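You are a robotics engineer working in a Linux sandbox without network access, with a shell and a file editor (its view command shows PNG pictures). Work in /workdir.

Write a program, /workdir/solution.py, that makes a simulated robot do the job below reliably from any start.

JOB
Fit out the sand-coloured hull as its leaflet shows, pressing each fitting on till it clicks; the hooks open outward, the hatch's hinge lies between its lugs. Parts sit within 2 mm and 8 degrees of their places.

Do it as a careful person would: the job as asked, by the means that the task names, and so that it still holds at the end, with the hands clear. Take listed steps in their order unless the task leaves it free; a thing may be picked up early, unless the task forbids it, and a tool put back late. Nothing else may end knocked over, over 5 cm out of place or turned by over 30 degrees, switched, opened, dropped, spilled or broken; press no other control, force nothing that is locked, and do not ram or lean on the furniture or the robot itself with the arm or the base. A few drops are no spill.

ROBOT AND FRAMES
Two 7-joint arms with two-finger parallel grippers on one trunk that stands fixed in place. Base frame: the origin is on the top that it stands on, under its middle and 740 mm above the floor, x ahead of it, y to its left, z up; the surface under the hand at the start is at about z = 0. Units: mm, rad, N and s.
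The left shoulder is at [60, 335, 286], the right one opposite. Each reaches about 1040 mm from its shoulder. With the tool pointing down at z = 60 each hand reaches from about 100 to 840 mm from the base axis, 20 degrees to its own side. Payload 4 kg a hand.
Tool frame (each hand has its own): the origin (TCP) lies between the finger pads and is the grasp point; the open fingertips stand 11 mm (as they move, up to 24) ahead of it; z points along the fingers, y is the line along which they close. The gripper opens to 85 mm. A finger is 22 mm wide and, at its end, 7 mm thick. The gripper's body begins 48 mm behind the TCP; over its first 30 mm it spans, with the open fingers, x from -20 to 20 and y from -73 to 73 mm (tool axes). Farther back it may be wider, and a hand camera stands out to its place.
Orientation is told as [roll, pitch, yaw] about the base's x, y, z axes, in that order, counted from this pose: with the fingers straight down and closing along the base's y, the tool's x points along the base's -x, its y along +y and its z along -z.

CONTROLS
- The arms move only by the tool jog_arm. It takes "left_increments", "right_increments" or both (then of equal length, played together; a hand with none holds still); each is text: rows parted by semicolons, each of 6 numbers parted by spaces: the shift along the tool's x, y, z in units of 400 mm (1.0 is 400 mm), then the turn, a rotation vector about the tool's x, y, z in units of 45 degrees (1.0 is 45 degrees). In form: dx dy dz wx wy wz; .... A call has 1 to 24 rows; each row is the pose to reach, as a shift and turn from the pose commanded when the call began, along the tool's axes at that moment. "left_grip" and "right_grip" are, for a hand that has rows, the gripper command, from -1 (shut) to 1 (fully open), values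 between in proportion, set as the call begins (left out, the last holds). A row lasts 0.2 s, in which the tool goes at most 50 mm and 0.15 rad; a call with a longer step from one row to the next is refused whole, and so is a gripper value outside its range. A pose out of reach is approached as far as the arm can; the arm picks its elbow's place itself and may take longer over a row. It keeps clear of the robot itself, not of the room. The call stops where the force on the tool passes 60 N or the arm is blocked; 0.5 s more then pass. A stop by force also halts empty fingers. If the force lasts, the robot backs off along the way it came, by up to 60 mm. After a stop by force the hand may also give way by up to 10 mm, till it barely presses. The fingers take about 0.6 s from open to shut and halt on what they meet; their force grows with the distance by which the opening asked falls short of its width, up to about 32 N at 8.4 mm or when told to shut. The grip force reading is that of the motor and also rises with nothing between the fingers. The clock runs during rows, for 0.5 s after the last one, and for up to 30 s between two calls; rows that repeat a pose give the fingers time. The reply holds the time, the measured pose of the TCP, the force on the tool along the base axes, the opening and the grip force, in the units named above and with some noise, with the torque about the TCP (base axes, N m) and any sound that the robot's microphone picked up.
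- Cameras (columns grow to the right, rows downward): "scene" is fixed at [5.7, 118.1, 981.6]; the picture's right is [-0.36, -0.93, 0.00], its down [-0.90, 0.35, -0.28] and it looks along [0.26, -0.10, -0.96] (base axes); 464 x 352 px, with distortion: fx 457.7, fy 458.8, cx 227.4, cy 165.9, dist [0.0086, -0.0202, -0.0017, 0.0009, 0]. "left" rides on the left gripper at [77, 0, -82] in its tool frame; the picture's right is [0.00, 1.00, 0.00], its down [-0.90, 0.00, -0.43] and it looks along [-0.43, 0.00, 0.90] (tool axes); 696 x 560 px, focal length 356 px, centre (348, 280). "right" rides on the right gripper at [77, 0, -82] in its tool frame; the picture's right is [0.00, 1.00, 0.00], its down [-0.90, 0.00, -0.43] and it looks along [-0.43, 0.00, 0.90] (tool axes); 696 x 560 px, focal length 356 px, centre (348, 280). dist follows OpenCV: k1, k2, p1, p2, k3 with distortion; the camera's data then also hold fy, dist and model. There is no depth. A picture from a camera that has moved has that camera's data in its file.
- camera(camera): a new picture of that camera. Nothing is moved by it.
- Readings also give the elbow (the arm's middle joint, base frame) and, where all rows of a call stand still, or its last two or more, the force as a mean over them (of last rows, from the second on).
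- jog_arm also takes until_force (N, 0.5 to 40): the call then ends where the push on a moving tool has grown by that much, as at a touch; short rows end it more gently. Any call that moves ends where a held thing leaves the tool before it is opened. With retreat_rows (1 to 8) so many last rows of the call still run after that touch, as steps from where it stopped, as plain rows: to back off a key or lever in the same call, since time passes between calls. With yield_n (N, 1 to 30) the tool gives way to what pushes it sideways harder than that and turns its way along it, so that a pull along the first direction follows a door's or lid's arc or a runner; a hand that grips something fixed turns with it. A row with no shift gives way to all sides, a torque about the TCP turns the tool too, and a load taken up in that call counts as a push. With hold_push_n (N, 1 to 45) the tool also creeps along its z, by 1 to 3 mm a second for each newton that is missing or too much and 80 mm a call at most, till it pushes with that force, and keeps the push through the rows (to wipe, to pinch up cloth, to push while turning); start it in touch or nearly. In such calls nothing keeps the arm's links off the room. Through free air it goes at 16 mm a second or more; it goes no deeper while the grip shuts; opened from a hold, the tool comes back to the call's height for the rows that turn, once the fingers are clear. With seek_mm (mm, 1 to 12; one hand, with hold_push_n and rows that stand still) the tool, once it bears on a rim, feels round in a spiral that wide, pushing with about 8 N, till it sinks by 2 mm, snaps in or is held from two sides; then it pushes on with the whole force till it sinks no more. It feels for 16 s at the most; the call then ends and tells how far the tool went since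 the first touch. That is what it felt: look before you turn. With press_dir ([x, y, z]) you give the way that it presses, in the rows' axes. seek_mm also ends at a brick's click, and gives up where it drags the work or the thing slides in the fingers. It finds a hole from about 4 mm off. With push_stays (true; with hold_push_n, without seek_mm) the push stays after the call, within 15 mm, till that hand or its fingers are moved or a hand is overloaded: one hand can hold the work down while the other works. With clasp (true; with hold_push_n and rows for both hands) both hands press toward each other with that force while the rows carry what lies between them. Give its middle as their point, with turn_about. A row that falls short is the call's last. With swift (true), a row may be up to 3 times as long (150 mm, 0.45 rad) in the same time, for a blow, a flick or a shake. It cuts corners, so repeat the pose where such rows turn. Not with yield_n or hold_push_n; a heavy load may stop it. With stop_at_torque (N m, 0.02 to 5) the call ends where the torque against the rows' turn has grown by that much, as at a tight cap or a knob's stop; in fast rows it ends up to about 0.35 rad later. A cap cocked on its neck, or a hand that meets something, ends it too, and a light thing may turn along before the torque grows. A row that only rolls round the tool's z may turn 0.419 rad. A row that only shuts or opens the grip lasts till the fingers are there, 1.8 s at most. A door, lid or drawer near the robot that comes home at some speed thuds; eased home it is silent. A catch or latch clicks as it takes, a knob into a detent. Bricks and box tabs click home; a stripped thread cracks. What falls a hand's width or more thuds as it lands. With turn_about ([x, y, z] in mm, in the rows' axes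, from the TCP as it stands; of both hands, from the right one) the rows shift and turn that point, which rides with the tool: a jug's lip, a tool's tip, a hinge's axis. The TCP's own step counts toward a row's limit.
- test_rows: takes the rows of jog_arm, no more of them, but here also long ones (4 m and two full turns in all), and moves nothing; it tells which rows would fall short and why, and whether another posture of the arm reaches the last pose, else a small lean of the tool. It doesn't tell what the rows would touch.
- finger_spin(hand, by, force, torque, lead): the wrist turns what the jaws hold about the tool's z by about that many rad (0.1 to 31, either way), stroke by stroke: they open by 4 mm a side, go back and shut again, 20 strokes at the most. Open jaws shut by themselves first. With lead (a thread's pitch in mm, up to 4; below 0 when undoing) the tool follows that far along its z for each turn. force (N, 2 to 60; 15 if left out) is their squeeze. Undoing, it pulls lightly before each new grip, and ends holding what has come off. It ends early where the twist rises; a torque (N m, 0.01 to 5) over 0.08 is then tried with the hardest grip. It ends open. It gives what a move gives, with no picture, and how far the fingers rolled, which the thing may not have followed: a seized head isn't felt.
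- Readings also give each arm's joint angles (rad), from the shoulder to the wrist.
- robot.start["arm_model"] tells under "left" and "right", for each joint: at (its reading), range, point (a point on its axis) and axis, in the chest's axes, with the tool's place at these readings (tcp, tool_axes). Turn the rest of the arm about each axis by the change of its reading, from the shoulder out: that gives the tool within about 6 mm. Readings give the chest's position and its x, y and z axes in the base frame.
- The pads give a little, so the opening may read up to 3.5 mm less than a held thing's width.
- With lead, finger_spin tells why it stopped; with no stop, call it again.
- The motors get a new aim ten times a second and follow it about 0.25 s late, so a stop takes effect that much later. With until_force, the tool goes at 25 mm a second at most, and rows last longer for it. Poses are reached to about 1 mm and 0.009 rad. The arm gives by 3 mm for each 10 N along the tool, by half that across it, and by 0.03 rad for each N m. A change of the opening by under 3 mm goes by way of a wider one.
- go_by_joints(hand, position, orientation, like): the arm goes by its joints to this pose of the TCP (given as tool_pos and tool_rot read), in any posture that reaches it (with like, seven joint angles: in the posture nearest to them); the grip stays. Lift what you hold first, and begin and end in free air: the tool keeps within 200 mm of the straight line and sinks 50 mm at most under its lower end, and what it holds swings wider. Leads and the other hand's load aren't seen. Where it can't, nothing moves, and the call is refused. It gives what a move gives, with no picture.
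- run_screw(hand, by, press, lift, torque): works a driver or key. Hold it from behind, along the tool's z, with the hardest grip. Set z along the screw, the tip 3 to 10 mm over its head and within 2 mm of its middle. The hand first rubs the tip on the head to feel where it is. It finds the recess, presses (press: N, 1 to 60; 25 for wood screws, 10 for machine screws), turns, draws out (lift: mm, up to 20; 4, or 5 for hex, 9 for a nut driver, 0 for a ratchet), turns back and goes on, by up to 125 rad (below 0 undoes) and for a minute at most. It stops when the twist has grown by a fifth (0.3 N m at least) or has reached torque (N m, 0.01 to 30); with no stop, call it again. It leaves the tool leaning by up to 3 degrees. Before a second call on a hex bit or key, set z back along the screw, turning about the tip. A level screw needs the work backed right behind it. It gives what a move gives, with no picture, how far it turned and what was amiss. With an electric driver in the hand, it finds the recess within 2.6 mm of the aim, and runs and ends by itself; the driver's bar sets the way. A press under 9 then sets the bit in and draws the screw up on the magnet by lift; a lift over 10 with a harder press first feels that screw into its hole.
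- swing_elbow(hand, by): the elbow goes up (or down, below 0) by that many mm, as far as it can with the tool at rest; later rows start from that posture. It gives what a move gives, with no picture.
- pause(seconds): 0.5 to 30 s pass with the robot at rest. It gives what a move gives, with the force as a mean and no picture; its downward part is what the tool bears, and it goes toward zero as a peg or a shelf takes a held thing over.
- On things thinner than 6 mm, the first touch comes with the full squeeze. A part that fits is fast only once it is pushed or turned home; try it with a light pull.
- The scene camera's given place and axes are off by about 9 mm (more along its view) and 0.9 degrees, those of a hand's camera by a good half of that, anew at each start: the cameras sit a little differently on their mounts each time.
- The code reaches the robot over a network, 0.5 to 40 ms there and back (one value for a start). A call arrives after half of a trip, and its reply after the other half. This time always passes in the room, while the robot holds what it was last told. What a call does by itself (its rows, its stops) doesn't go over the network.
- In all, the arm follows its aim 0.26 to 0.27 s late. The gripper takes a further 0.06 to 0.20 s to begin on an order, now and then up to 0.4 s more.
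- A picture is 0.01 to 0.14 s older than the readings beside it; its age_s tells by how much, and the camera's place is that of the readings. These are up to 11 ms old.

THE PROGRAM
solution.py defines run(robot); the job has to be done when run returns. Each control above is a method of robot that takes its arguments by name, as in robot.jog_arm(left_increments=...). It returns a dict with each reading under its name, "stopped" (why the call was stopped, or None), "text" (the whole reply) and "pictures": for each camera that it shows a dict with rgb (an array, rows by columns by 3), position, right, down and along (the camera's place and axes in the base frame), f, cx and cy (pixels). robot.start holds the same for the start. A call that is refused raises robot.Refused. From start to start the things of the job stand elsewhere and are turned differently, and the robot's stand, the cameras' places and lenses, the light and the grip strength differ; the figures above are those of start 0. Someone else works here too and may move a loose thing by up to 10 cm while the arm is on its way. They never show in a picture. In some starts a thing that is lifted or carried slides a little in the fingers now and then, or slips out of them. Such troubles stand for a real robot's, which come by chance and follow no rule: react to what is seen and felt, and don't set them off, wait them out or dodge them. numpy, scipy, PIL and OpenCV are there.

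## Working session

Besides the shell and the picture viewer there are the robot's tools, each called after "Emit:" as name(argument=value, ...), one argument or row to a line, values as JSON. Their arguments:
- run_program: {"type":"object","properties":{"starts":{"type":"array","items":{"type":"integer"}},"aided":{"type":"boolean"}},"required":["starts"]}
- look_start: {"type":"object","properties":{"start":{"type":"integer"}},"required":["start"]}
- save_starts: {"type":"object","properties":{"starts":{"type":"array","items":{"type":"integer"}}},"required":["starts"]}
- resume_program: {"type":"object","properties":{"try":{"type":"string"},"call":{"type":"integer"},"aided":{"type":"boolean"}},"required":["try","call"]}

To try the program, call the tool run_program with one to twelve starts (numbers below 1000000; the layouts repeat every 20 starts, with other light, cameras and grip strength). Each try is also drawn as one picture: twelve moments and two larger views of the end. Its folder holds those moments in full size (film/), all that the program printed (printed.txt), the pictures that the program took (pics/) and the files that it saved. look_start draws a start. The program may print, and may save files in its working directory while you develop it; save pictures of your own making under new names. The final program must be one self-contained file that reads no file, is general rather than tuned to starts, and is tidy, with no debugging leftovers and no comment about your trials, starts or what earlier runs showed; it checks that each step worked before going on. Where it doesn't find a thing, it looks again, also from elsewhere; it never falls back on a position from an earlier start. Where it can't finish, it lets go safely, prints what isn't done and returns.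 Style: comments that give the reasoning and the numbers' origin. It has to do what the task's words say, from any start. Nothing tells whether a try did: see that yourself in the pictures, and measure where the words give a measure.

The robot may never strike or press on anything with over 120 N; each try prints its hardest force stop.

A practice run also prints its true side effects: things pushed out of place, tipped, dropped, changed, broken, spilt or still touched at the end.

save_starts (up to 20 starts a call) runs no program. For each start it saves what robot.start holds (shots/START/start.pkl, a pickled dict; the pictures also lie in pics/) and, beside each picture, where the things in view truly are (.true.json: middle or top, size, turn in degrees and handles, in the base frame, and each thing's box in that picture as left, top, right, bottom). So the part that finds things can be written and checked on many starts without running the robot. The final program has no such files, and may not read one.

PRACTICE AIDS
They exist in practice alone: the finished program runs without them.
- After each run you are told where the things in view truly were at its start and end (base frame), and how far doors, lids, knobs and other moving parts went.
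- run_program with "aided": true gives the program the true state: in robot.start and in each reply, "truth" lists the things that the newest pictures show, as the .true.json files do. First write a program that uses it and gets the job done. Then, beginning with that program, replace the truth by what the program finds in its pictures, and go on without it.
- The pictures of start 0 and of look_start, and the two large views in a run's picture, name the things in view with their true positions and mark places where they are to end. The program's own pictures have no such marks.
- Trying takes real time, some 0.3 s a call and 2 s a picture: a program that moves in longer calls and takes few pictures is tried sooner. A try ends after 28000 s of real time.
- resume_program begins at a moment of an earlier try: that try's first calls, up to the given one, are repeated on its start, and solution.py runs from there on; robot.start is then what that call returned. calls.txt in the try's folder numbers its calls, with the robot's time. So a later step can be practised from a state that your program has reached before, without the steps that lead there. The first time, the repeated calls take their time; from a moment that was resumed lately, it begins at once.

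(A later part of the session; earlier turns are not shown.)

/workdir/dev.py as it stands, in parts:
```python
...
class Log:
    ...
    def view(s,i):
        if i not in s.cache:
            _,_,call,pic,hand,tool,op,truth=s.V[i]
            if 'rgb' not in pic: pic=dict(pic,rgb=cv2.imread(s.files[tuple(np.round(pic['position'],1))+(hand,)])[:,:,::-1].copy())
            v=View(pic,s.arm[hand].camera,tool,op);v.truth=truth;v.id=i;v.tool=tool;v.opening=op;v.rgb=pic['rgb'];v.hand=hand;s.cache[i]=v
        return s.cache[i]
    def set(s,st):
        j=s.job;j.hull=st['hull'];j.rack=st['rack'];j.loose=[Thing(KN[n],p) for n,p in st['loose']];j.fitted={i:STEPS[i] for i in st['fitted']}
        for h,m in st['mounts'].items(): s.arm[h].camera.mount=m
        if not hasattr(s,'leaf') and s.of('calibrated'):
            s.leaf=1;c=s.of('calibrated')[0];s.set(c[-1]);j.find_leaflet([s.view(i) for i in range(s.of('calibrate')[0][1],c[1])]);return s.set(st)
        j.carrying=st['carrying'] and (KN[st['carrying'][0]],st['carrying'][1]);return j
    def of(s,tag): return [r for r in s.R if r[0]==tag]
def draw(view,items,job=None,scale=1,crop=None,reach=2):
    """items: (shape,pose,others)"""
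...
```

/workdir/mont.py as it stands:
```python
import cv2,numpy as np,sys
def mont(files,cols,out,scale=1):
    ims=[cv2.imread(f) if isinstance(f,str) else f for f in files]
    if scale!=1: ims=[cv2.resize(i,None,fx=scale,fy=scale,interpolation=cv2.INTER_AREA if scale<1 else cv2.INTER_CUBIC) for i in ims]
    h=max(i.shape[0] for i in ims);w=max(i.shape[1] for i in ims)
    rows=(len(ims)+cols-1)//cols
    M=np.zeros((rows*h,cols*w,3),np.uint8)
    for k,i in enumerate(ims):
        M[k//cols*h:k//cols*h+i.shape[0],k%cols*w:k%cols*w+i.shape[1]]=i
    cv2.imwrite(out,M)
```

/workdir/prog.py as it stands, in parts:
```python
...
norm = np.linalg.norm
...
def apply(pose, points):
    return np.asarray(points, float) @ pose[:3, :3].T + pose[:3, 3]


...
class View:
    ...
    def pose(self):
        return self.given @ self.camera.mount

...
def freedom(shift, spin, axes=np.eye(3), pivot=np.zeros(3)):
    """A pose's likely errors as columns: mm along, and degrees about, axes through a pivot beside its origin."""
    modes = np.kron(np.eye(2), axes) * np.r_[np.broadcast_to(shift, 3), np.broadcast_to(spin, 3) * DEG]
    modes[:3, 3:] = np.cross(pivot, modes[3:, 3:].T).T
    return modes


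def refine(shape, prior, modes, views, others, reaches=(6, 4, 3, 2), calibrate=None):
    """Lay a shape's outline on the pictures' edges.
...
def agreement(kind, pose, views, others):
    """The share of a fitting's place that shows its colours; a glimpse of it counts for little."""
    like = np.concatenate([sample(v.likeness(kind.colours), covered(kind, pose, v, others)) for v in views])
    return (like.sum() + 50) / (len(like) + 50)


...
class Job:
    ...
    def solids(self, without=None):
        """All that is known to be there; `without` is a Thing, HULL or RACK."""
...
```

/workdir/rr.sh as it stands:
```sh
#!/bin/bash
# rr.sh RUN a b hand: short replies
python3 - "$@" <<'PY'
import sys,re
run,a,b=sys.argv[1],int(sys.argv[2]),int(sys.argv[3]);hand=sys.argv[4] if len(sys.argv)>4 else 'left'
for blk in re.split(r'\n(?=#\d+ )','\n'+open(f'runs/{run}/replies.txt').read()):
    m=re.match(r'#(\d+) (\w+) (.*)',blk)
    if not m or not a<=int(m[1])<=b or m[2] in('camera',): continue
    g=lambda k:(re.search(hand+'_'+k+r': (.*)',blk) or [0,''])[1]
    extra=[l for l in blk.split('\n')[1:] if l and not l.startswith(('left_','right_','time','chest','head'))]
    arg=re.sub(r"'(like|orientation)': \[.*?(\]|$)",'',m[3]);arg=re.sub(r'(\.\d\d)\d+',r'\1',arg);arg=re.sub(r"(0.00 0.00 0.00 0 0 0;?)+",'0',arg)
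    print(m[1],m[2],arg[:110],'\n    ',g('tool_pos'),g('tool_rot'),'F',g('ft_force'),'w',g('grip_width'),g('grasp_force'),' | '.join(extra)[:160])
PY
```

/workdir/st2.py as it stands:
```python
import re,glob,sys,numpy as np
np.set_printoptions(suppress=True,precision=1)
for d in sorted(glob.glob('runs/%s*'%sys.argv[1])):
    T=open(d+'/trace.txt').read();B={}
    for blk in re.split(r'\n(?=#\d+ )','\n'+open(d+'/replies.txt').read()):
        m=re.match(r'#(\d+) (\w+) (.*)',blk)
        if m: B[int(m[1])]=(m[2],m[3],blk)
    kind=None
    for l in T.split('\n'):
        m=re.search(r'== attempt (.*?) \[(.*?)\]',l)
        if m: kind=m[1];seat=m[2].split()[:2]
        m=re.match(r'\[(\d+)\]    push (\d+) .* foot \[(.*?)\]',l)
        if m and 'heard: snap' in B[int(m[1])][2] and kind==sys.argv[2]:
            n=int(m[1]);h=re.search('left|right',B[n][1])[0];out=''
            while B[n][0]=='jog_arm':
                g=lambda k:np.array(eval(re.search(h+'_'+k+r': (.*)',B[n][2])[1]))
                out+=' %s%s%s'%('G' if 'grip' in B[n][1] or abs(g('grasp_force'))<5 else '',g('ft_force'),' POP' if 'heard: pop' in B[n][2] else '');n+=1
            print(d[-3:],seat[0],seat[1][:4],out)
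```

Emit:
run_program(
  starts=[104,105,107,112,130,138],
  aided=true,
)

```text
start 104: the program ran to its end; ended at 860 s after 504 calls; force stops 0; side effects: none; picture: runs/028_start104/film.png
truly, at the start (base frame, mm): large mud flap middle [280.0, 262.0, 27.0], turned -94.0 degrees; large mud flap middle [278.0, 226.0, 27.0], turned -94.0 degrees; large mud flap middle [276.0, 190.0, 27.0], turned -94.0 degrees; large mud flap middle [273.0, 154.0, 27.0], turned -94.0 degrees; large tow hook middle [271.0, 115.0, 26.0], turned -94.0 degrees; large tow hook middle [268.0, 79.0, 26.0], turned -94.0 degrees; large spare wheel middle [235.0, -113.0, 7.0], turned -135.0 degrees; large armour plate middle [187.0, 97.0, 5.0], turned -127.0 degrees; large hatch cover middle [202.0, 231.0, 6.0], turned 85.0 degrees; large stowage box middle [149.0, 26.0, 11.0], turned 63.0 degrees; fittings rack middle [274.0, 172.0, 8.0], turned -94.0 degrees; large sand-coloured hull middle [415.0, 65.0, 36.0], turned -90.0 degrees; leaflet middle [628.0, 18.0, 133.0], turned -90.0 degrees; road wheel middle [409.0, -268.0, 10.0], turned -90.0 degrees; road wheel middle [337.0, -268.0, 10.0], turned -90.0 degrees; toothed drive wheel middle [481.0, -268.0, 10.0], turned -90.0 degrees
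truly, at the end (base frame, mm): large mud flap middle [363.0, 217.0, 35.0], turned -91.0 degrees; large mud flap middle [467.0, 217.0, 35.0], turned -89.0 degrees; large mud flap middle [364.0, -97.0, 35.0], turned -91.0 degrees; large mud flap middle [468.0, -97.0, 35.0], turned -91.0 degrees; large tow hook middle [400.0, -98.0, 43.0], turned -90.0 degrees; large tow hook middle [432.0, -98.0, 43.0], turned -89.0 degrees; large spare wheel middle [415.0, -60.0, 59.0], turned -176.0 degrees; large armour plate middle [415.0, 40.0, 57.0], turned -90.0 degrees; large hatch cover middle [415.0, 127.0, 58.0], turned -89.0 degrees; large stowage box middle [415.0, 222.0, 41.0], turned -90.0 degrees
All ten fittings have clicked on and sit in their places.

start 105: the program ran to its end; ended at 1003 s after 575 calls; force stops 0; side effects: none; picture: runs/028_start105/film.png
truly, at the start (base frame, mm): large mud flap middle [255.0, 323.0, 27.0], turned -86.0 degrees; large mud flap middle [257.0, 287.0, 27.0], turned -86.0 degrees; large mud flap middle [260.0, 251.0, 27.0], turned -86.0 degrees; large mud flap middle [263.0, 215.0, 27.0], turned -86.0 degrees; large tow hook middle [278.0, 78.0, 19.0], turned 88.0 degrees; large tow hook middle [302.0, 140.0, 13.0], turned 6.0 degrees; large spare wheel middle [160.0, 227.0, 7.0], turned -22.0 degrees; large armour plate middle [172.0, -50.0, 5.0], turned 25.0 degrees; large hatch cover middle [289.0, -109.0, 6.0], turned -123.0 degrees; large stowage box middle [251.0, -40.0, 11.0], turned -92.0 degrees; large sand-coloured hull middle [415.0, 65.0, 36.0], turned -90.0 degrees; leaflet middle [618.0, 69.0, 133.0], turned -95.0 degrees; fittings rack middle [261.0, 233.0, 8.0], turned -86.0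 degrees; road wheel middle [409.0, -268.0, 10.0], turned -90.0 degrees; road wheel middle [337.0, -268.0, 10.0], turned -90.0 degrees; toothed drive wheel middle [481.0, -268.0, 10.0], turned -90.0 degrees
truly, at the end (base frame, mm): large mud flap middle [362.0, 217.0, 35.0], turned -90.0 degrees; large mud flap middle [466.0, 217.0, 35.0], turned -91.0 degrees; large mud flap middle [363.0, -97.0, 35.0], turned -89.0 degrees; large mud flap middle [467.0, -97.0, 35.0], turned -89.0 degrees; large tow hook middle [431.0, -98.0, 43.0], turned -90.0 degrees; large tow hook middle [399.0, -98.0, 43.0], turned -90.0 degrees; large spare wheel middle [415.0, -60.0, 59.0], turned -102.0 degrees; large armour plate middle [415.0, 40.0, 57.0], turned 90.0 degrees; large hatch cover middle [415.0, 127.0, 58.0], turned -90.0 degrees; large stowage box middle [414.0, 222.0, 41.0], turned -90.0 degrees
All ten fittings have clicked on and sit in their places.

start 107: the program ran to its end; ended at 845 s after 497 calls; force stops 0; side effects: none; picture: runs/028_start107/film.png
truly, at the start (base frame, mm): large mud flap middle [254.0, 307.0, 27.0], turned -94.0 degrees; large mud flap middle [251.0, 271.0, 27.0], turned -94.0 degrees; large mud flap middle [248.0, 235.0, 27.0], turned -94.0 degrees; large mud flap middle [246.0, 199.0, 27.0], turned -94.0 degrees; large tow hook middle [242.0, 160.0, 26.0], turned -94.0 degrees; large tow hook middle [240.0, 124.0, 26.0], turned -94.0 degrees; large spare wheel middle [317.0, 178.0, 7.0], turned 73.0 degrees; large hatch cover middle [205.0, 18.0, 6.0], turned 22.0 degrees; large stowage box middle [363.0, -176.0, 11.0], turned 72.0 degrees; large sand-coloured hull middle [415.0, 65.0, 36.0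], turned -90.0 degrees; leaflet middle [621.0, 132.0, 133.0], turned -87.0 degrees; fittings rack middle [247.0, 217.0, 8.0], turned -94.0 degrees; road wheel middle [409.0, -268.0, 10.0], turned -90.0 degrees; road wheel middle [337.0, -268.0, 10.0], turned -90.0 degrees
truly, at the end (base frame, mm): large mud flap middle [364.0, 218.0, 35.0], turned -90.0 degrees; large mud flap middle [468.0, 217.0, 35.0], turned -90.0 degrees; large mud flap middle [467.0, -97.0, 35.0], turned 89.0 degrees; large tow hook middle [399.0, -98.0, 43.0], turned -90.0 degrees; large tow hook middle [431.0, -98.0, 43.0], turned -90.0 degrees; large spare wheel middle [415.0, -60.0, 59.0], turned 19.0 degrees; large armour plate middle [415.0, 40.0, 57.0], turned -90.0 degrees; large hatch cover middle [416.0, 127.0, 58.0], turned -90.0 degrees; large stowage box middle [416.0, 222.0, 41.0], turned 90.0 degrees
All ten fittings have clicked on and sit in their places.

start 112: the program ran to its end; ended at 2641 s after 1231 calls; force stops 0; side effects: none; picture: runs/028_start112/film.png
truly, at the start (base frame, mm): large mud flap middle [300.0, 322.0, 27.0], turned -98.0 degrees; large mud flap middle [295.0, 287.0, 27.0], turned -98.0 degrees; large mud flap middle [290.0, 251.0, 27.0], turned -98.0 degrees; large mud flap middle [285.0, 215.0, 27.0], turned -98.0 degrees; large tow hook middle [255.0, -60.0, 19.0], turned 40.0 degrees; large tow hook middle [239.0, 74.0, 19.0], turned 25.0 degrees; large spare wheel middle [135.0, 224.0, 7.0], turned -172.0 degrees; large armour plate middle [271.0, -129.0, 5.0], turned -66.0 degrees; large hatch cover middle [151.0, -2.0, 6.0], turned -159.0 degrees; large stowage box middle [158.0, 103.0, 11.0], turned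 -90.0 degrees; large sand-coloured hull middle [415.0, 65.0, 36.0], turned -90.0 degrees; fittings rack middle [287.0, 233.0, 8.0], turned -98.0 degrees; leaflet middle [633.0, 67.0, 133.0], turned -90.0 degrees; road wheel middle [409.0, -268.0, 10.0], turned -90.0 degrees; road wheel middle [337.0, -268.0, 10.0], turned -90.0 degrees; toothed drive wheel middle [481.0, -268.0, 10.0], turned -90.0 degrees
truly, at the end (base frame, mm): large mud flap middle [467.0, 217.0, 35.0], turned -90.0 degrees; large mud flap middle [363.0, 218.0, 35.0], turned 90.0 degrees; large mud flap middle [362.0, -96.0, 35.0], turned -90.0 degrees; large mud flap middle [466.0, -97.0, 35.0], turned -90.0 degrees; large tow hook middle [430.0, -98.0, 43.0], turned -90.0 degrees; large tow hook middle [398.0, -98.0, 43.0], turned -90.0 degrees; large spare wheel middle [414.0, -60.0, 59.0], turned 131.0 degrees; large armour plate middle [415.0, 40.0, 57.0], turned -90.0 degrees; large hatch cover middle [415.0, 127.0, 58.0], turned -90.0 degrees; large stowage box middle [415.0, 222.0, 41.0], turned -90.0 degrees
All ten fittings have clicked on and sit in their places.

start 130: the program ran to its end; ended at 1289 s after 699 calls; force stops 0; side effects: none; picture: runs/028_start130/film.png
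truly, at the start (base frame, mm): large mud flap middle [260.0, 514.0, 27.0], turned -86.0 degrees; large mud flap middle [263.0, 478.0, 27.0], turned -86.0 degrees; large mud flap middle [266.0, 442.0, 27.0], turned -86.0 degrees; large mud flap middle [268.0, 406.0, 27.0], turned -86.0 degrees; large tow hook middle [271.0, 367.0, 26.0], turned -86.0 degrees; large tow hook middle [298.0, 215.0, 19.0], turned -162.0 degrees; large spare wheel middle [242.0, 576.0, 7.0], turned 29.0 degrees; large armour plate middle [51.0, 128.0, 5.0], turned -156.0 degrees; large hatch cover middle [242.0, 204.0, 6.0], turned 155.0 degrees; large stowage box middle [149.0, 175.0, 11.0], turned 173.0 degrees; road wheel middle [409.0, -68.0, 10.0], turned -90.0 degrees; road wheel middle [337.0, -68.0, 10.0], turned -90.0 degrees; toothed drive wheel middle [481.0, -68.0, 10.0], turned -90.0 degrees; road wheel middle [265.0, -68.0, 10.0], turned -90.0 degrees; fittings rack middle [267.0, 424.0, 8.0], turned -86.0 degrees; road wheel middle [409.0, -140.0, 10.0], turned -90.0 degrees
truly, at the end (base frame, mm): large mud flap middle [362.0, 417.0, 35.0], turned -90.0 degrees; large mud flap middle [466.0, 417.0, 35.0], turned -90.0 degrees; large mud flap middle [364.0, 103.0, 35.0], turned -90.0 degrees; large mud flap middle [468.0, 103.0, 35.0], turned 90.0 degrees; large tow hook middle [400.0, 101.0, 43.0], turned -90.0 degrees; large tow hook middle [432.0, 101.0, 43.0], turned -90.0 degrees; large spare wheel middle [415.0, 140.0, 59.0], turned 0.0 degrees; large armour plate middle [415.0, 240.0, 57.0], turned 90.0 degrees; large hatch cover middle [415.0, 327.0, 58.0], turned -90.0 degrees; large stowage box middle [414.0, 422.0, 41.0], turned 90.0 degrees
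All ten fittings have clicked on and sit in their places.

start 138: the program ran to its end; ended at 991 s after 584 calls; force stops 0; side effects: none; picture: runs/028_start138/film.png
truly, at the start (base frame, mm): large mud flap middle [260.0, 284.0, 27.0], turned -83.0 degrees; large mud flap middle [264.0, 249.0, 27.0], turned -83.0 degrees; large mud flap middle [269.0, 213.0, 27.0], turned -83.0 degrees; large mud flap middle [273.0, 177.0, 27.0], turned -83.0 degrees; large tow hook middle [278.0, 138.0, 26.0], turned -83.0 degrees; large tow hook middle [315.0, 75.0, 7.0], turned 27.0 degrees; large spare wheel middle [193.0, 113.0, 7.0], turned 140.0 degrees; large armour plate middle [333.0, -179.0, 5.0], turned -1.0 degrees; large hatch cover middle [168.0, 190.0, 6.0], turned -162.0 degrees; large stowage box middle [256.0, -143.0, 11.0], turned -84.0 degrees; large sand-coloured hull middle [415.0, 65.0, 36.0], turned -90.0 degrees; fittings rack middle [271.0, 195.0, 8.0], turned -83.0 degrees; leaflet middle [624.0, 83.0, 133.0], turned -91.0 degrees; road wheel middle [337.0, -268.0, 10.0], turned -90.0 degrees; road wheel middle [409.0, -268.0, 10.0], turned -90.0 degrees; road wheel middle [265.0, -268.0, 10.0], turned -90.0 degrees
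truly, at the end (base frame, mm): large mud flap middle [363.0, 217.0, 35.0], turned -91.0 degrees; large mud flap middle [467.0, 217.0, 35.0], turned -92.0 degrees; large mud flap middle [364.0, -97.0, 35.0], turned -90.0 degrees; large mud flap middle [468.0, -97.0, 35.0], turned -90.0 degrees; large tow hook middle [400.0, -98.0, 43.0], turned -90.0 degrees; large tow hook middle [432.0, -98.0, 43.0], turned -90.0 degrees; large spare wheel middle [416.0, -60.0, 59.0], turned 38.0 degrees; large armour plate middle [415.0, 40.0, 57.0], turned 90.0 degrees; large hatch cover middle [415.0, 127.0, 58.0], turned -89.0 degrees
All ten fittings have clicked on and sit in their places.
```

```bash
cd /workdir; for s in 104 105 107 112 130 138; do echo == $s; grep "END\|XX\|!!\|SEARCH\|DOWN\|DRAG\|sits False\|thud\|out of reach" runs/028_start$s/trace.txt | cut -c1-150; done; python3 st2.py 028 'mud flap'; grep -c "heard: pop" runs/028*/trace.txt;  grep "sits" runs/028_start107/trace.txt | tail -10 | cut -c1-150;  grep "sits" runs/028_start138/trace.txt | tail -10 | cut -c1-150
```

```text
== 104
[504] END real 914 sim 859.7 ['snap', 'snap', 'snap', 'snap', 'snap', 'snap', 'snap', 'snap', 'snap', 'snap'] {'go_by_joints': 455, 'pause': 80, 'came
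== 105
[109] XX attempt Dropped it slipped out of the fingers
[121]    SEARCH hatch cover [287.54 -53.87  33.75]
[326] plan 0.1s right DOWN [215.5  16.4   6.7] z[ 0.5  -0.87  0.  ] x[-0.  0.  1.] w 8 tip [-2.1  0.  26.6] tilt 9/10 cam [-0.5  0.9 -0.2] spare 14 8 
[575] END real 1095 sim 1002.6 ['snap', 'snap', 'snap', 'snap', 'snap', 'snap', 'snap', 'snap', 'snap', 'snap'] {'go_by_joints': 534, 'pause': 91, 'ca
== 107
[497] END real 920 sim 845.0 ['snap', 'snap', 'snap', 'snap', 'snap', 'snap', 'snap', 'snap', 'snap', 'snap'] {'go_by_joints': 456, 'pause': 79, 'came
== 112
[67] XX attempt Dropped it slipped out of the fingers
[78]    SEARCH armour plate [278.52 -73.12  50.65]
[147] XX attempt Dropped it slipped out of the fingers
[158]    SEARCH hatch cover [195.62  37.98  50.81]
[177] plan 0.4s left DOWN [222.2  40.2  27.7] z[0.5  0.87 0.  ] x[-0. -0.  1.] w 36 tip [-6.9  0.   3.4] tilt 40/50 cam [-0.3 -0.6 -0.8] spare 14 8 co
[183] XX attempt Setback it is no longer where it was
[195]    SEARCH hatch cover [221.24  64.98   5.79]
[213] plan 2.0s right DOWN [225.   50.5  27.7] z[-0. -1.  0.] x[0. 0. 1.] w 36 tip [-6.3  0.   2.6] tilt 40/50 cam [ 0.   0.6 -0.8] spare 14 8 cost 0.
[237] XX attempt Setback it is no longer where it was
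[248]    SEARCH hatch cover [221.32  64.9    5.83]
[267] plan 0.5s right DOWN [225.   50.5  27.7] z[-0. -1.  0.] x[0. 0. 1.] w 36 tip [-7.2  0.   3.8] tilt 40/50 cam [ 0.   0.6 -0.8] spare 14 8 cost 0.
[273] XX attempt Setback it is no longer where it was
[284]    SEARCH hatch cover [221.29  65.1    5.93]
[303] plan 0.5s right DOWN [225.   50.5  27.7] z[-0. -1.  0.] x[0. 0. 1.] w 36 tip [-10.5   0.    3. ] tilt 40/50 cam [ 0.   0.6 -0.8] spare 14 8 cost
[308] XX attempt Setback it is no longer where it was
[319]    SEARCH hatch cover [221.1   65.03   5.89]
[337] plan 0.3s left DOWN [222.2  40.2  27.7] z[0.5  0.87 0.  ] x[-0. -0.  1.] w 36 tip [-5.6  0.   1.9] tilt 40/50 cam [-0.3 -0.6 -0.8] spare 14 8 co
[341] XX attempt Setback the left arm was stopped on its way
[360] plan 0.2s left DOWN [222.2  40.2  27.7] z[0.5  0.87 0.  ] x[-0. -0.  1.] w 36 tip [-8.9  0.   1.1] tilt 40/50 cam [-0.3 -0.6 -0.8] spare 14 8 co
[366] XX attempt Setback it is no longer where it was
[378]    SEARCH hatch cover [221.34  65.14   5.75]
[397] plan 0.3s left DOWN [222.2  40.2  27.7] z[0.5  0.87 0.  ] x[-0. -0.  1.] w 36 tip [-8.9  0.   1.1] tilt 40/50 cam [-0.3 -0.6 -0.8] spare 14 8 co
[402] XX attempt Setback it is no longer where it was
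[414]    SEARCH hatch cover [221.34  65.05   5.77]
[432] plan 0.6s right DOWN [225.   50.5  27.7] z[-0. -1.  0.] x[0. 0. 1.] w 36 tip [-6.9  0.   3.4] tilt 40/50 cam [ 0.   0.6 -0.8] spare 14 8 cost 0.
[437] XX attempt Setback it is no longer where it was
[448]    SEARCH hatch cover [221.21  65.07   5.85]
[466] plan 0.3s right DOWN [225.   50.5  27.7] z[-0. -1.  0.] x[0. 0. 1.] w 36 tip [-6.9  0.   3.4] tilt 40/50 cam [ 0.   0.6 -0.8] spare 14 8 cost 0.
[470] XX attempt Setback it is no longer where it was
[481]    SEARCH hatch cover [221.24  65.07   5.9 ]
[499] plan 0.4s right DOWN [225.   50.5  27.7] z[-0. -1.  0.] x[0. 0. 1.] w 36 tip [-8.9  0.   1.1] tilt 40/50 cam [ 0.   0.6 -0.8] spare 14 8 cost 0.
[503] XX attempt Setback it is no longer where it was
[514]    SEARCH hatch cover [221.41  64.86   5.86]
[533] plan 0.2s left DOWN [222.2  40.2  27.7] z[0.5  0.87 0.  ] x[-0. -0.  1.] w 36 tip [-6.3  0.   2.6] tilt 40/50 cam [-0.3 -0.6 -0.8] spare 14 8 co
[537] XX attempt Setback the left arm was stopped on its way
[556] plan 0.2s left DOWN [222.2  40.2  27.7] z[0.5  0.87 0.  ] x[-0. -0.  1.] w 36 tip [-6.6  0.   3. ] tilt 40/50 cam [-0.3 -0.6 -0.8] spare 14 8 co
[562] XX attempt Setback it is no longer where it was
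[574]    SEARCH hatch cover [221.46  64.97   5.8 ]
[593] plan 0.2s left DOWN [150.  -20.5  27.7] z[0. 1. 0.] x[-0. -0.  1.] w 36 tip [-8.4  0.  -0.2] tilt 50/40 cam [-0.  -0.8 -0.6] spare 14 8 cost 0.5
[760] plan 1.6s right DOWN [191.1 -48.9   6.6] z[ 0.    1.   -0.07] x[1. 0. 0.] w 21 tip [ 4.   2.5 27.5] tilt 4/4 cam [ 0.   1.  -0.1] spare 14 8 cos
[790] plan 0.5s right DOWN [193.1 -33.4   0. ] z[0. 0. 1.] x[0.5  0.87 0.  ] w 21 tip [ 4.  -3.2 18.5] tilt 44/50 cam [-0.6  0.3  0.8] spare 14 8 cost
[1005] XX attempt Dropped it slipped out of the fingers
[1025] plan 0.2s left DOWN [225.   33.6   2.2] z[-0. -1.  0.] x[0. 0. 1.] w 22.0 tip [-1.5  0.  19.5] tilt 0/0 cam [-0. -1.  0.] spare 14 8 cost 0.23 
[1042] XX attempt Dropped it slipped out of the fingers
[1053]    SEARCH mud flap [313.14 286.78  61.4 ]
[1071] plan 0.7s left DOWN [215.7  31.1   2.2] z[ 0.5  -0.87  0.  ] x[-0.  0.  1.] w 37.0 tip [-1.5  9.  18.5] tilt 0/0 cam [-0.9 -0.5  0. ] spare 7 8
[1149] plan 1.1s right DOWN [225.   15.   -0.2] z[0. 0. 1.] x[0.5  0.87 0.  ] w 22.0 tip [ 6.1  0.  25.1] tilt 50/40 cam [ 0.4  0.7 -0.6] spare 14 8 c
[1231] END real 2492 sim 2641.3 ['snap', 'snap', 'snap', 'snap', 'snap', 'snap', 'snap', 'snap', 'snap', 'snap'] {'go_by_joints': 1392, 'pause': 208, 
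== 130
[358] XX attempt Dropped it slipped out of the fingers
[373]    SEARCH mud flap [287.32  35.09  26.3 ]
[392] plan 1.5s left DOWN [225.   75.   -0.2] z[0. 0. 1.] x[0.5  0.87 0.  ] w 4.6 tip [ 0.  -9.8 22.9] tilt 40/50 cam [ 0.6 -0.3 -0.8] spare 14 8 cost
[488] XX attempt Dropped it slipped out of the fingers
[500]    SEARCH mud flap [363.55 102.16  50.09]
[530] XX attempt Dropped it slipped out of the fingers
[542]    SEARCH mud flap [242.5  117.77  41.72]
[699] END real 1232 sim 1289.4 ['snap', 'snap', 'snap', 'snap', 'snap', 'snap', 'snap', 'pop', 'snap', 'snap', 'snap', 'snap'] {'go_by_joints': 665, '
== 138
[239] plan 8.1s right DOWN [237.8 -59.4   6.6] z[-0.5   0.86 -0.07] x[-0.87 -0.5   0.  ] w 38 tip [-0.  -1.5 19. ] tilt 9/4 cam [0.9 0.5 0. ] spare 7 
[274] plan 0.6s right DOWN [228.4 -43.1   0. ] z[0. 0. 1.] x[-0.87 -0.5   0.  ] w 21 tip [ 4.   3.2 18.5] tilt 44/50 cam [ 0.3 -0.6 -0.8] spare 14 8 c
[584] END real 1001 sim 991.3 ['snap', 'snap', 'snap', 'snap', 'snap', 'snap', 'snap', 'pop', 'snap', 'snap', 'snap', 'snap', 'pop', 'snap'] {'go_by_j
104 52. -161  [-1.  -0.5  6.4] [-1.3  0.7  4.2] [-0.8  0.3  3.1] G[0.2 0.1 0.7]
104 -52. -161  [-2.1  2.1  7.1] [-1.7  2.2  5.8] [-1.3  2.4  3.8] [ 0.3  2.3 -0.2] G[0.  0.3 0.6]
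104 52. 152.  [-2.  -3.3  6.1] [ 1.3 -1.2  3.1] G[-1.   0.7 -0.1]
104 -52. 152.  [-0.7 -0.9  6.3] [-0.8 -2.8  5.2] [-0.5 -1.3  3.9] [-0.6 -1.9  2.9] G[-0.7 -0.5  0.3]
105 52. -161  [-4.5  1.   6.1] [-2.2  0.8  4.5] [-2.8  1.1  4.6] [-1.7  1.5  2.8] G[-0.2 -0.4 -0.3]
105 -52. -161  [-1.6  1.8  6.1] [-1.9  2.9  4.5] [2.  1.6 2.4] G[-0.8  1.  -0.6]
105 52. 152.  [-1.4 -3.6  6.2] [-2.  -2.7  4.3] [ 0.  -1.3  4.4] [-0.8 -2.5  2.9] G[-0.4 -0.1 -0.5]
105 -52. 152.  [-0.2 -3.5  6.2] [ 0.9 -1.6  3.8] [-1.4 -3.4  3.8] [-1.3 -3.2  4.6] [ 0.  -2.7  3.7] [ 2.  -2.1  1. ] G[-0.1  0.4 -0.2]
107 52. -161  [-1.9 -0.3  6.3] [-1.8  0.8  3.1] G[ 0.2 -0.4  0.1]
107 -52. -161  [-1.5 -0.4  6.8] [ 0.5 -3.   1.7] G[-0.3 -0.2  0. ]
107 52. 152.  [-0.6  1.   5.1] [-2.   0.   5.3] [-1.7  0.4  4.7] [-0.3  0.1  2.9] G[-0.4 -0.4 -0.1]
107 -52. 152.  [-4.4  0.3  6.3] [-3.1  0.4  4. ] [-3.  0.  3.] G[ 0.3 -0.1  0. ]
112 52. -161  [-1.8 -1.   6.8] [ 1.  -1.3  4.5] [ 1.1 -1.   2.4] G[ 0.6 -0.3 -0.2]
112 -52. -161  [-1.5 -3.   5.7] [-1.  -0.7  5.4] [-1.6 -2.   4.3] [ 0.5 -3.3  0.6] G[-0.1  0.1 -0.5]
112 52. 152.  [-1.6 -2.3  6.2] [-1.4 -1.7  3.7] [-1.8 -1.8  4.6] [-0.7 -1.3  2.6] G[-0.3 -0.3  0.5]
112 -52. 152.  [-2.1 -5.4  7. ] [-1.  -4.1  4. ] [-0.5 -4.2  3.6] [ 0.1 -3.1  2.3] G[ 0.4 -0.5 -0.7]
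130 52. -161  [-2.2  1.5  6.6] [-0.7  3.2  4.8] [-0.6  3.4  4.8] [0.3 0.2 0.6] POP G[ 0.1  0.2 -0.4]
130 -52. -161  [-1.8 -1.4  5.6] [-0.1 -0.1  5.9] [-0.9 -0.7  2.1] G[0.5 1.  0.6]
130 52. 152.  [-1.8 -3.   6.5] [-0.1 -1.2  5.6] [ 1.6 -1.1  3.6] [ 0.6 -1.7  3.3] G[ 0.1 -0.5 -0.8]
130 -52. 152.  [0.1 0.3 5.9] [-1.   1.3  6.9] [0.7 1.7 1. ] G[-0.6 -0.4 -0.1]
138 52. -161  [-3.5 -2.2  5.9] [-3.  -1.6  3.9] [-3.2  0.1  0.9] POP G[ 0.4 -0.7  0.6]
138 -52. -161  [-2.2  1.2  5.6] [-0.2  1.3  5.7] [-2.6  2.6  3.3] G[-0.9  1.6  0. ]
138 52. 152.  [-2.1 -1.5  6.1] [-1.2 -0.8  4.4] [-0.9 -0.9  3.4] G[-0.8  0.4 -0.3]
138 -52. 152.  [-1.2 -2.   6.9] [-0.4 -0.7  5.6] [-1.  -2.3  5.5] [-2.1 -1.3  2.7] G[-0.4  0.5  0.4] POP
runs/028_start104/trace.txt:0
runs/028_start105/trace.txt:0
runs/028_start107/trace.txt:0
runs/028_start112/trace.txt:0
runs/028_start130/trace.txt:1
runs/028_start138/trace.txt:2
[496]    sits True [89, 90] m 0.87 a 0.89 mud flap [0.21 1.22 0.73] err [-0.3 -0.4  0.5] yaw -90/-90 tilt 1/0
[496]    sits True [89, 90] m 0.92 a 0.85 mud flap [0.21 1.13 0.9 ] err [-0.2  0.2  0.3] yaw -90/-90 tilt 1/0
[496]    sits True [89, 90] m 0.88 a 0.91 mud flap [0.3  0.78 0.95] err [ 0.3 -0.3  0.6] yaw -91/89 tilt 1/0
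[496]    sits True [89, 90] m 0.89 a 0.82 mud flap [0.62 0.15 0.27] err [ 0.5  0.5 -0. ] yaw -90/89 tilt 0/0
[496]    sits True [89, 90] m 0.90 a 0.93 tow hook [0.39 0.88 2.06] err [0.3 0.  1.2] yaw -89/-90 tilt 2/0
[496]    sits True [89, 90] m 0.89 a 0.92 tow hook [0.33 0.84 2.58] err [ 0.3 -0.   1.1] yaw -89/-90 tilt 2/0
[496]    sits True [89, 90] m 0.87 a 0.89 stowage box [0.94 0.95 3.85] err [-0.2  0.7  0.5] yaw -90/90 tilt 4/0
[496]    sits True [89, 90] m 0.81 a 0.93 spare wheel [0.35 1.06 3.1 ] err [0.3 0.6 1.2] yaw -90/19 tilt 3/0
[496]    sits True [89, 90] m 0.88 a 0.89 hatch cover [0.02 1.28 0.44] err [-0.4  0.5  0.6] yaw -90/-90 tilt 0/0
[496]    sits True [89, 90] m 0.90 a 0.93 armour plate [0.07 1.6  0.24] err [0.5 0.5 1.1] yaw -90/-90 tilt 0/0
[580]    sits True [104, 105] m 0.87 a 0.96 mud flap [0.59 0.76 1.41] err [-0.3 -0.4  0.2] yaw -91/-91 tilt 0/0
[580]    sits True [104, 105] m 0.95 a 0.90 mud flap [0.48 1.15 1.42] err [-0.3  0.1  0.4] yaw -91/-92 tilt 0/0
[580]    sits True [104, 105] m 0.87 a 0.95 mud flap [ 0.14 -0.18  1.79] err [-0.2 -0.1 -0.3] yaw -88/-90 tilt 0/0
[580]    sits True [104, 105] m 0.94 a 0.88 mud flap [0.43 0.51 1.07] err [-0.2  0.4  0.3] yaw -89/-90 tilt 1/0
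[580]    sits True [104, 105] m 0.94 a 0.95 tow hook [0.57 1.02 1.53] err [-0.1 -0.2  1.3] yaw -89/-90 tilt 2/0
[580]    sits True [104, 105] m 0.91 a 0.94 tow hook [0.63 1.2  1.35] err [-0.2 -0.   1.5] yaw -90/-90 tilt 1/0
[580]    sits True [104, 105] m 0.89 a 0.93 stowage box [0.58 0.43 3.29] err [-0.2  0.3  0.2] yaw -90/90 tilt 3/0
[580]    sits True [104, 105] m 0.81 a 0.94 spare wheel [0.22 1.18 1.71] err [-0.3  0.4  1.4] yaw -90/38 tilt 2/0
[580]    sits True [104, 105] m 0.89 a 0.92 hatch cover [0.19 1.08 0.86] err [-0.1  0.1  0.5] yaw -89/-89 tilt 0/0
[580]    sits True [104, 105] m 0.98 a 0.95 armour plate [0.09 1.55 0.25] err [0.3 0.2 1.1] yaw -90/90 tilt 0/0
```

```bash
cd /workdir; awk -v a=158 -v b=215 '{n=substr($1,2)+0; if(n>=a&&n<=b)print}' runs/028_start112/trace.txt | cut -c1-200; awk -v a=335 -v b=343 '{n=substr($1,2)+0; if(n>=a&&n<=b)print}' runs/028_start112/trace.txt | cut -c1-200; ./rr.sh 028_start112 338 342 left; awk -v a=592 -v b=680 '{n=substr($1,2)+0; if(n>=a&&n<=b)print}' runs/028_start112/trace.txt | cut -c1-200
cat > p2.py <<'E'
# p2.py RUN calls...: pick views with the fitting drawn as it was last studied
from dev import *
L=Log(sys.argv[1]);ims=[]
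for c in map(int,sys.argv[2:]):
    i=max(i for i,r in L.V.items() if r[2]<=c);st=[r for r in L.of('studied') if max(r[1])<i][-1][2];j=L.set(st);v=L.view(i)
    t=min(j.loose,key=lambda t:norm(t.middle-apply(v.tool,50*Z)));o=j.solids(t)
    p,m=refine(t.kind.shape,t.pose,freedom((0.5,0.5,0.1),(0.2,0.2,1)),[v],o,(4,3,2));print(c,i,t.kind.name,m,agreement(t.kind,p,[v],o),t.pose[2,:3])
    ims.append(draw(v,[(t.kind.shape,p,o)],scale=2.5,crop=(t.middle,110)))
cv2.imwrite('v/a.png',np.vstack([np.hstack(ims[k:k+3]+[ims[0]*0]*(3-len(ims[k:k+3]))) for k in range(0,len(ims),3)]))
E
python3 p2.py 028_start112 183 237 273 366 470 562
```

```text
[158] study [39, 40, 41] 0.7s hull [415.02  64.14  -0.07] 0.20 rack [287.3 233. ] n 7
[158]    reviewed [ 0.1  -0.32  0.    0.   -0.    0.18]
[158] == attempt hatch cover [ 0.   57.51 52.  ] setbacks 1 t 314.9
[158]    SEARCH hatch cover [195.62  37.98  50.81]
[167] study [42, 43, 44] 3.5s hull [415.22  64.62  -0.07] 0.19 rack [287.4 233.4] n 9
[167]     + stowage box [157.5 103.1  11.2] err [-0.5  0.1  0.2] yaw 90/-90 tilt 0/0
[167]     + hatch cover [221.3  65.2   5.7] err [ 0.2  0.1 -0.3] yaw 39/39 tilt 180/180
[167]     + tow hook [274.  103.    7.9] err [-0.   0.   0.9] yaw 33/32 tilt 68/69
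[167]     + tow hook [263.2 -11.6   5.5] err [0.2 0.4 0.5] yaw 113/112 tilt 94/94
[177] study [45, 46, 47] 1.3s hull [414.79  63.86  -0.07] 0.49 rack [287.6 233.3] n 9
[177]     + hatch cover [221.2  65.    5.8] err [ 0.1 -0.1 -0.2] yaw 39/39 tilt 180/180
[177] plan 0.4s left DOWN [222.2  40.2  27.7] z[0.5  0.87 0.  ] x[-0. -0.  1.] w 36 tip [-6.9  0.   3.4] tilt 40/50 cam [-0.3 -0.6 -0.8] spare 14 8 cost 0.31 0.14 q3 -0.35 -0.35
[183] XX attempt Setback it is no longer where it was
[195] study [49, 50, 51] 0.7s hull [414.97  64.17  -0.07] 0.18 rack [287.4 233.1] n 8
[195]    reviewed [ 0.05 -0.29  0.    0.   -0.    0.16]
[195] == attempt hatch cover [ 0.   57.51 52.  ] setbacks 2 t 400.4
[195]    SEARCH hatch cover [221.24  64.98   5.79]
[204] study [52, 53, 54] 4.4s hull [414.77  64.46  -0.07] 0.38 rack [287.2 233.3] n 9
[204]     + stowage box [157.2 102.9  11.2] err [-0.8 -0.1  0.2] yaw 89/-90 tilt 0/0
[204]     + hatch cover [221.   64.9   5.7] err [-0.1 -0.2 -0.3] yaw 40/39 tilt 180/180
[204]     + tow hook [273.8 102.8   7.9] err [-0.2 -0.2  0.9] yaw 31/32 tilt 67/69
[204]     + tow hook [262.9 -11.8   5.5] err [-0.1  0.2  0.5] yaw 113/112 tilt 94/94
[213] study [55, 56, 57] 3.6s hull [415.02  64.16  -0.07] 0.33 rack [287.6 233.1] n 9
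[213]     + hatch cover [221.3  64.9   5.8] err [ 0.2 -0.2 -0.2] yaw 40/39 tilt 180/180
[213] plan 2.0s right DOWN [225.   50.5  27.7] z[-0. -1.  0.] x[0. 0. 1.] w 36 tip [-6.3  0.   2.6] tilt 40/50 cam [ 0.   0.6 -0.8] spare 14 8 cost 0.25 0.22 q3 -0.35 0.0
[337] study [91, 92, 93] 1.4s hull [414.97  64.03  -0.07] 0.40 rack [287.6 233.2] n 9
[337]     + hatch cover [221.3  65.1   6. ] err [ 0.2 -0.  -0. ] yaw 39/39 tilt 180/180
[337] plan 0.3s left DOWN [222.2  40.2  27.7] z[0.5  0.87 0.  ] x[-0. -0.  1.] w 36 tip [-5.6  0.   1.9] tilt 40/50 cam [-0.3 -0.6 -0.8] spare 14 8 cost 0.19 0.14 q3 -0.35 -0.35
[341]    >> go_by_joints the left upper arm leant on something, up to 70 N
[341]    >> go_by_joints stopped (left hand): the arm was blocked (upper arm on something outside); the commanded pose is now the measured one
[341] XX attempt Setback the left arm was stopped on its way
338 go_by_joints {'hand': 'right', 'position': [586.61, -266.50, 667.06], , } 
     [586.3, 266.5, 666.8] [0.742, 0.642, -2.271] F [-0.6, -0.4, 0.0] w 85.1 0.1 
339 jog_arm {'left_increments': '0', 'left_grip': np.float64(0.17)} 
     [586.3, 266.6, 666.8] [0.742, 0.642, -2.271] F [0.9, 0.4, -0.2] w 50.3 0.1 left joints allow a turn about the tool's z of: [3.665, -2.269]
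340 go_by_joints {'hand': 'left', 'position': [604.81, 241.40, 526.99], ,  
     [604.6, 241.0, 526.3] [0.341, 0.677, -2.808] F [0.6, -0.5, -0.5] w 50.3 0.0 
341 go_by_joints {'hand': 'left', 'position': [299.96, 95.21, 113.42], ,  
     [302.2, 94.4, 115.5] [-0.14, 0.716, 0.7] F [0.5, 0.9, 0.0] w 50.3 0.2 the left upper arm leant on something, up to 70 N | hardest press of base, trunk or arm so far: 70 N | stops so far: 1 | stopped (left hand): the arm was blocke
342 jog_arm {'left_increments': '0', 'left_grip': 1.0} 
     [302.1, 94.4, 115.4] [-0.14, 0.714, 0.7] F [0.5, 0.6, -0.3] w 85.1 0.1 left joints allow a turn about the tool's z of: [2.443, -6.283] | hardest press of base, trunk or arm so far: 70 N | stops so far: 1
[593] study [163, 164, 165] 1.4s hull [414.67  64.18  -0.07] 0.34 rack [287.8 233.2] n 9
[593]     + hatch cover [221.3  65.1   5.8] err [ 0.2  0.1 -0.2] yaw 40/39 tilt 180/180
[593] plan 0.2s left DOWN [150.  -20.5  27.7] z[0. 1. 0.] x[-0. -0.  1.] w 36 tip [-8.4  0.  -0.2] tilt 50/40 cam [-0.  -0.8 -0.6] spare 14 8 cost 0.55 0.14 q3 -0.35 -0.35
[598]    pickview 166 m 0.88 a 0.86
[605]    measure 167 w 36.1 m 0.72 a 0.93 [-0.13  0.15  0.59 -0.25 -0.37  0.07] err [ 0.1  0.3 -0.3] yaw 39/39 tilt 180/179 hull [0. 0.]
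[612]    measure 168 w 36.1 m 0.92 a 0.98 [-0.49 -0.04  0.56 -0.09  2.26  0.04] err [0.4 0.6 0.1] yaw 81/44 tilt 92/90 hull [0. 0.]
[614]    >> jog_arm stopped in row 1 (left hand): the force on the tool changed by as much as was asked; the commanded pose now lies on the row's line, as far along as the tool got
[616]    -> False
[616] == attempt hatch cover [ 0.   57.51 52.  ] setbacks 13 t 1527.3
[628] study [169, 170, 171] 1.4s hull [414.4   64.43  -0.07] 0.49 rack [287.5 233.4] n 9
[628]     + hatch cover [149.8 -15.   23.4] err [-0.2 -0.   0.3] yaw 110/91 tilt 90/90
[628] plan 1.6s right seat w 36 tip [-6.1  0.  11.1] tilt 40/50 cam [-0.   0.6  0.8] spare 14 8 cost 0.18 0.20 q3 -0.35 0.0
[634]    pickview 172 m 0.94 a 0.94
[640]    measure 173 w 36.0 m 0.90 a 0.96 [-0.63  0.02  0.24 -0.62  1.25  0.45] err [ 0.3 -0.6  0.5] yaw -119/-178 tilt 89/90 hull [0.11 0.78]
[648]    measure 174 w 36.0 m 0.92 a 0.93 [-0.03  0.01 -0.1   0.03 -1.14 -0.07] err [-0.2 -0.8 -0.7] yaw -89/-90 tilt 1/1 hull [ 0.65 -1.94]
[652]    >> jog_arm heard: snap
[652]    push 6 {} foot [-0.19 57.91 51.32] F [-0.6  0.4  6.9]
[660]    sits True [175] m 0.86 a 0.86 hatch cover [0.25 0.49 1.56] err [-0.2 -0.2 -0.2] yaw -91/-90 tilt 1/0
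[660]    -> True
[660] == attempt spare wheel [   0.   -124.62   52.  ] setbacks 0 t 1596.5
[676] study [176, 177, 178] 1.0s hull [414.25  63.35  -0.07] 0.38 rack [287.7 233.1] n 8
[676]     + spare wheel [135.3 223.6   7.3] err [ 0.3 -0.4  0.3] yaw -3/-172 tilt 0/0
[676] plan 6.8s right seat w 30 tip [ 0.  -0.   3.5] tilt 0/0 cam [-0.5 -0.9  0. ] spare 14 8 cost 0.10 0.07 q3 -0.35 0.0
[680]    pickview 179 m 0.86 a 0.98
183 48 hatch cover 0.7570621468926554 0.689591 [ 0.  0. -1.]
237 64 hatch cover 0.7344632768361582 0.62272626 [ 0.  0. -1.]
273 74 hatch cover 0.7175141242937854 0.6082582 [ 0.  0. -1.]
366 100 hatch cover 0.7401129943502824 0.6878213 [ 0.  0. -1.]
470 130 hatch cover 0.711864406779661 0.59293187 [ 0.  0. -1.]
562 156 hatch cover 0.751412429378531 0.6784141 [ 0.  0. -1.]
```

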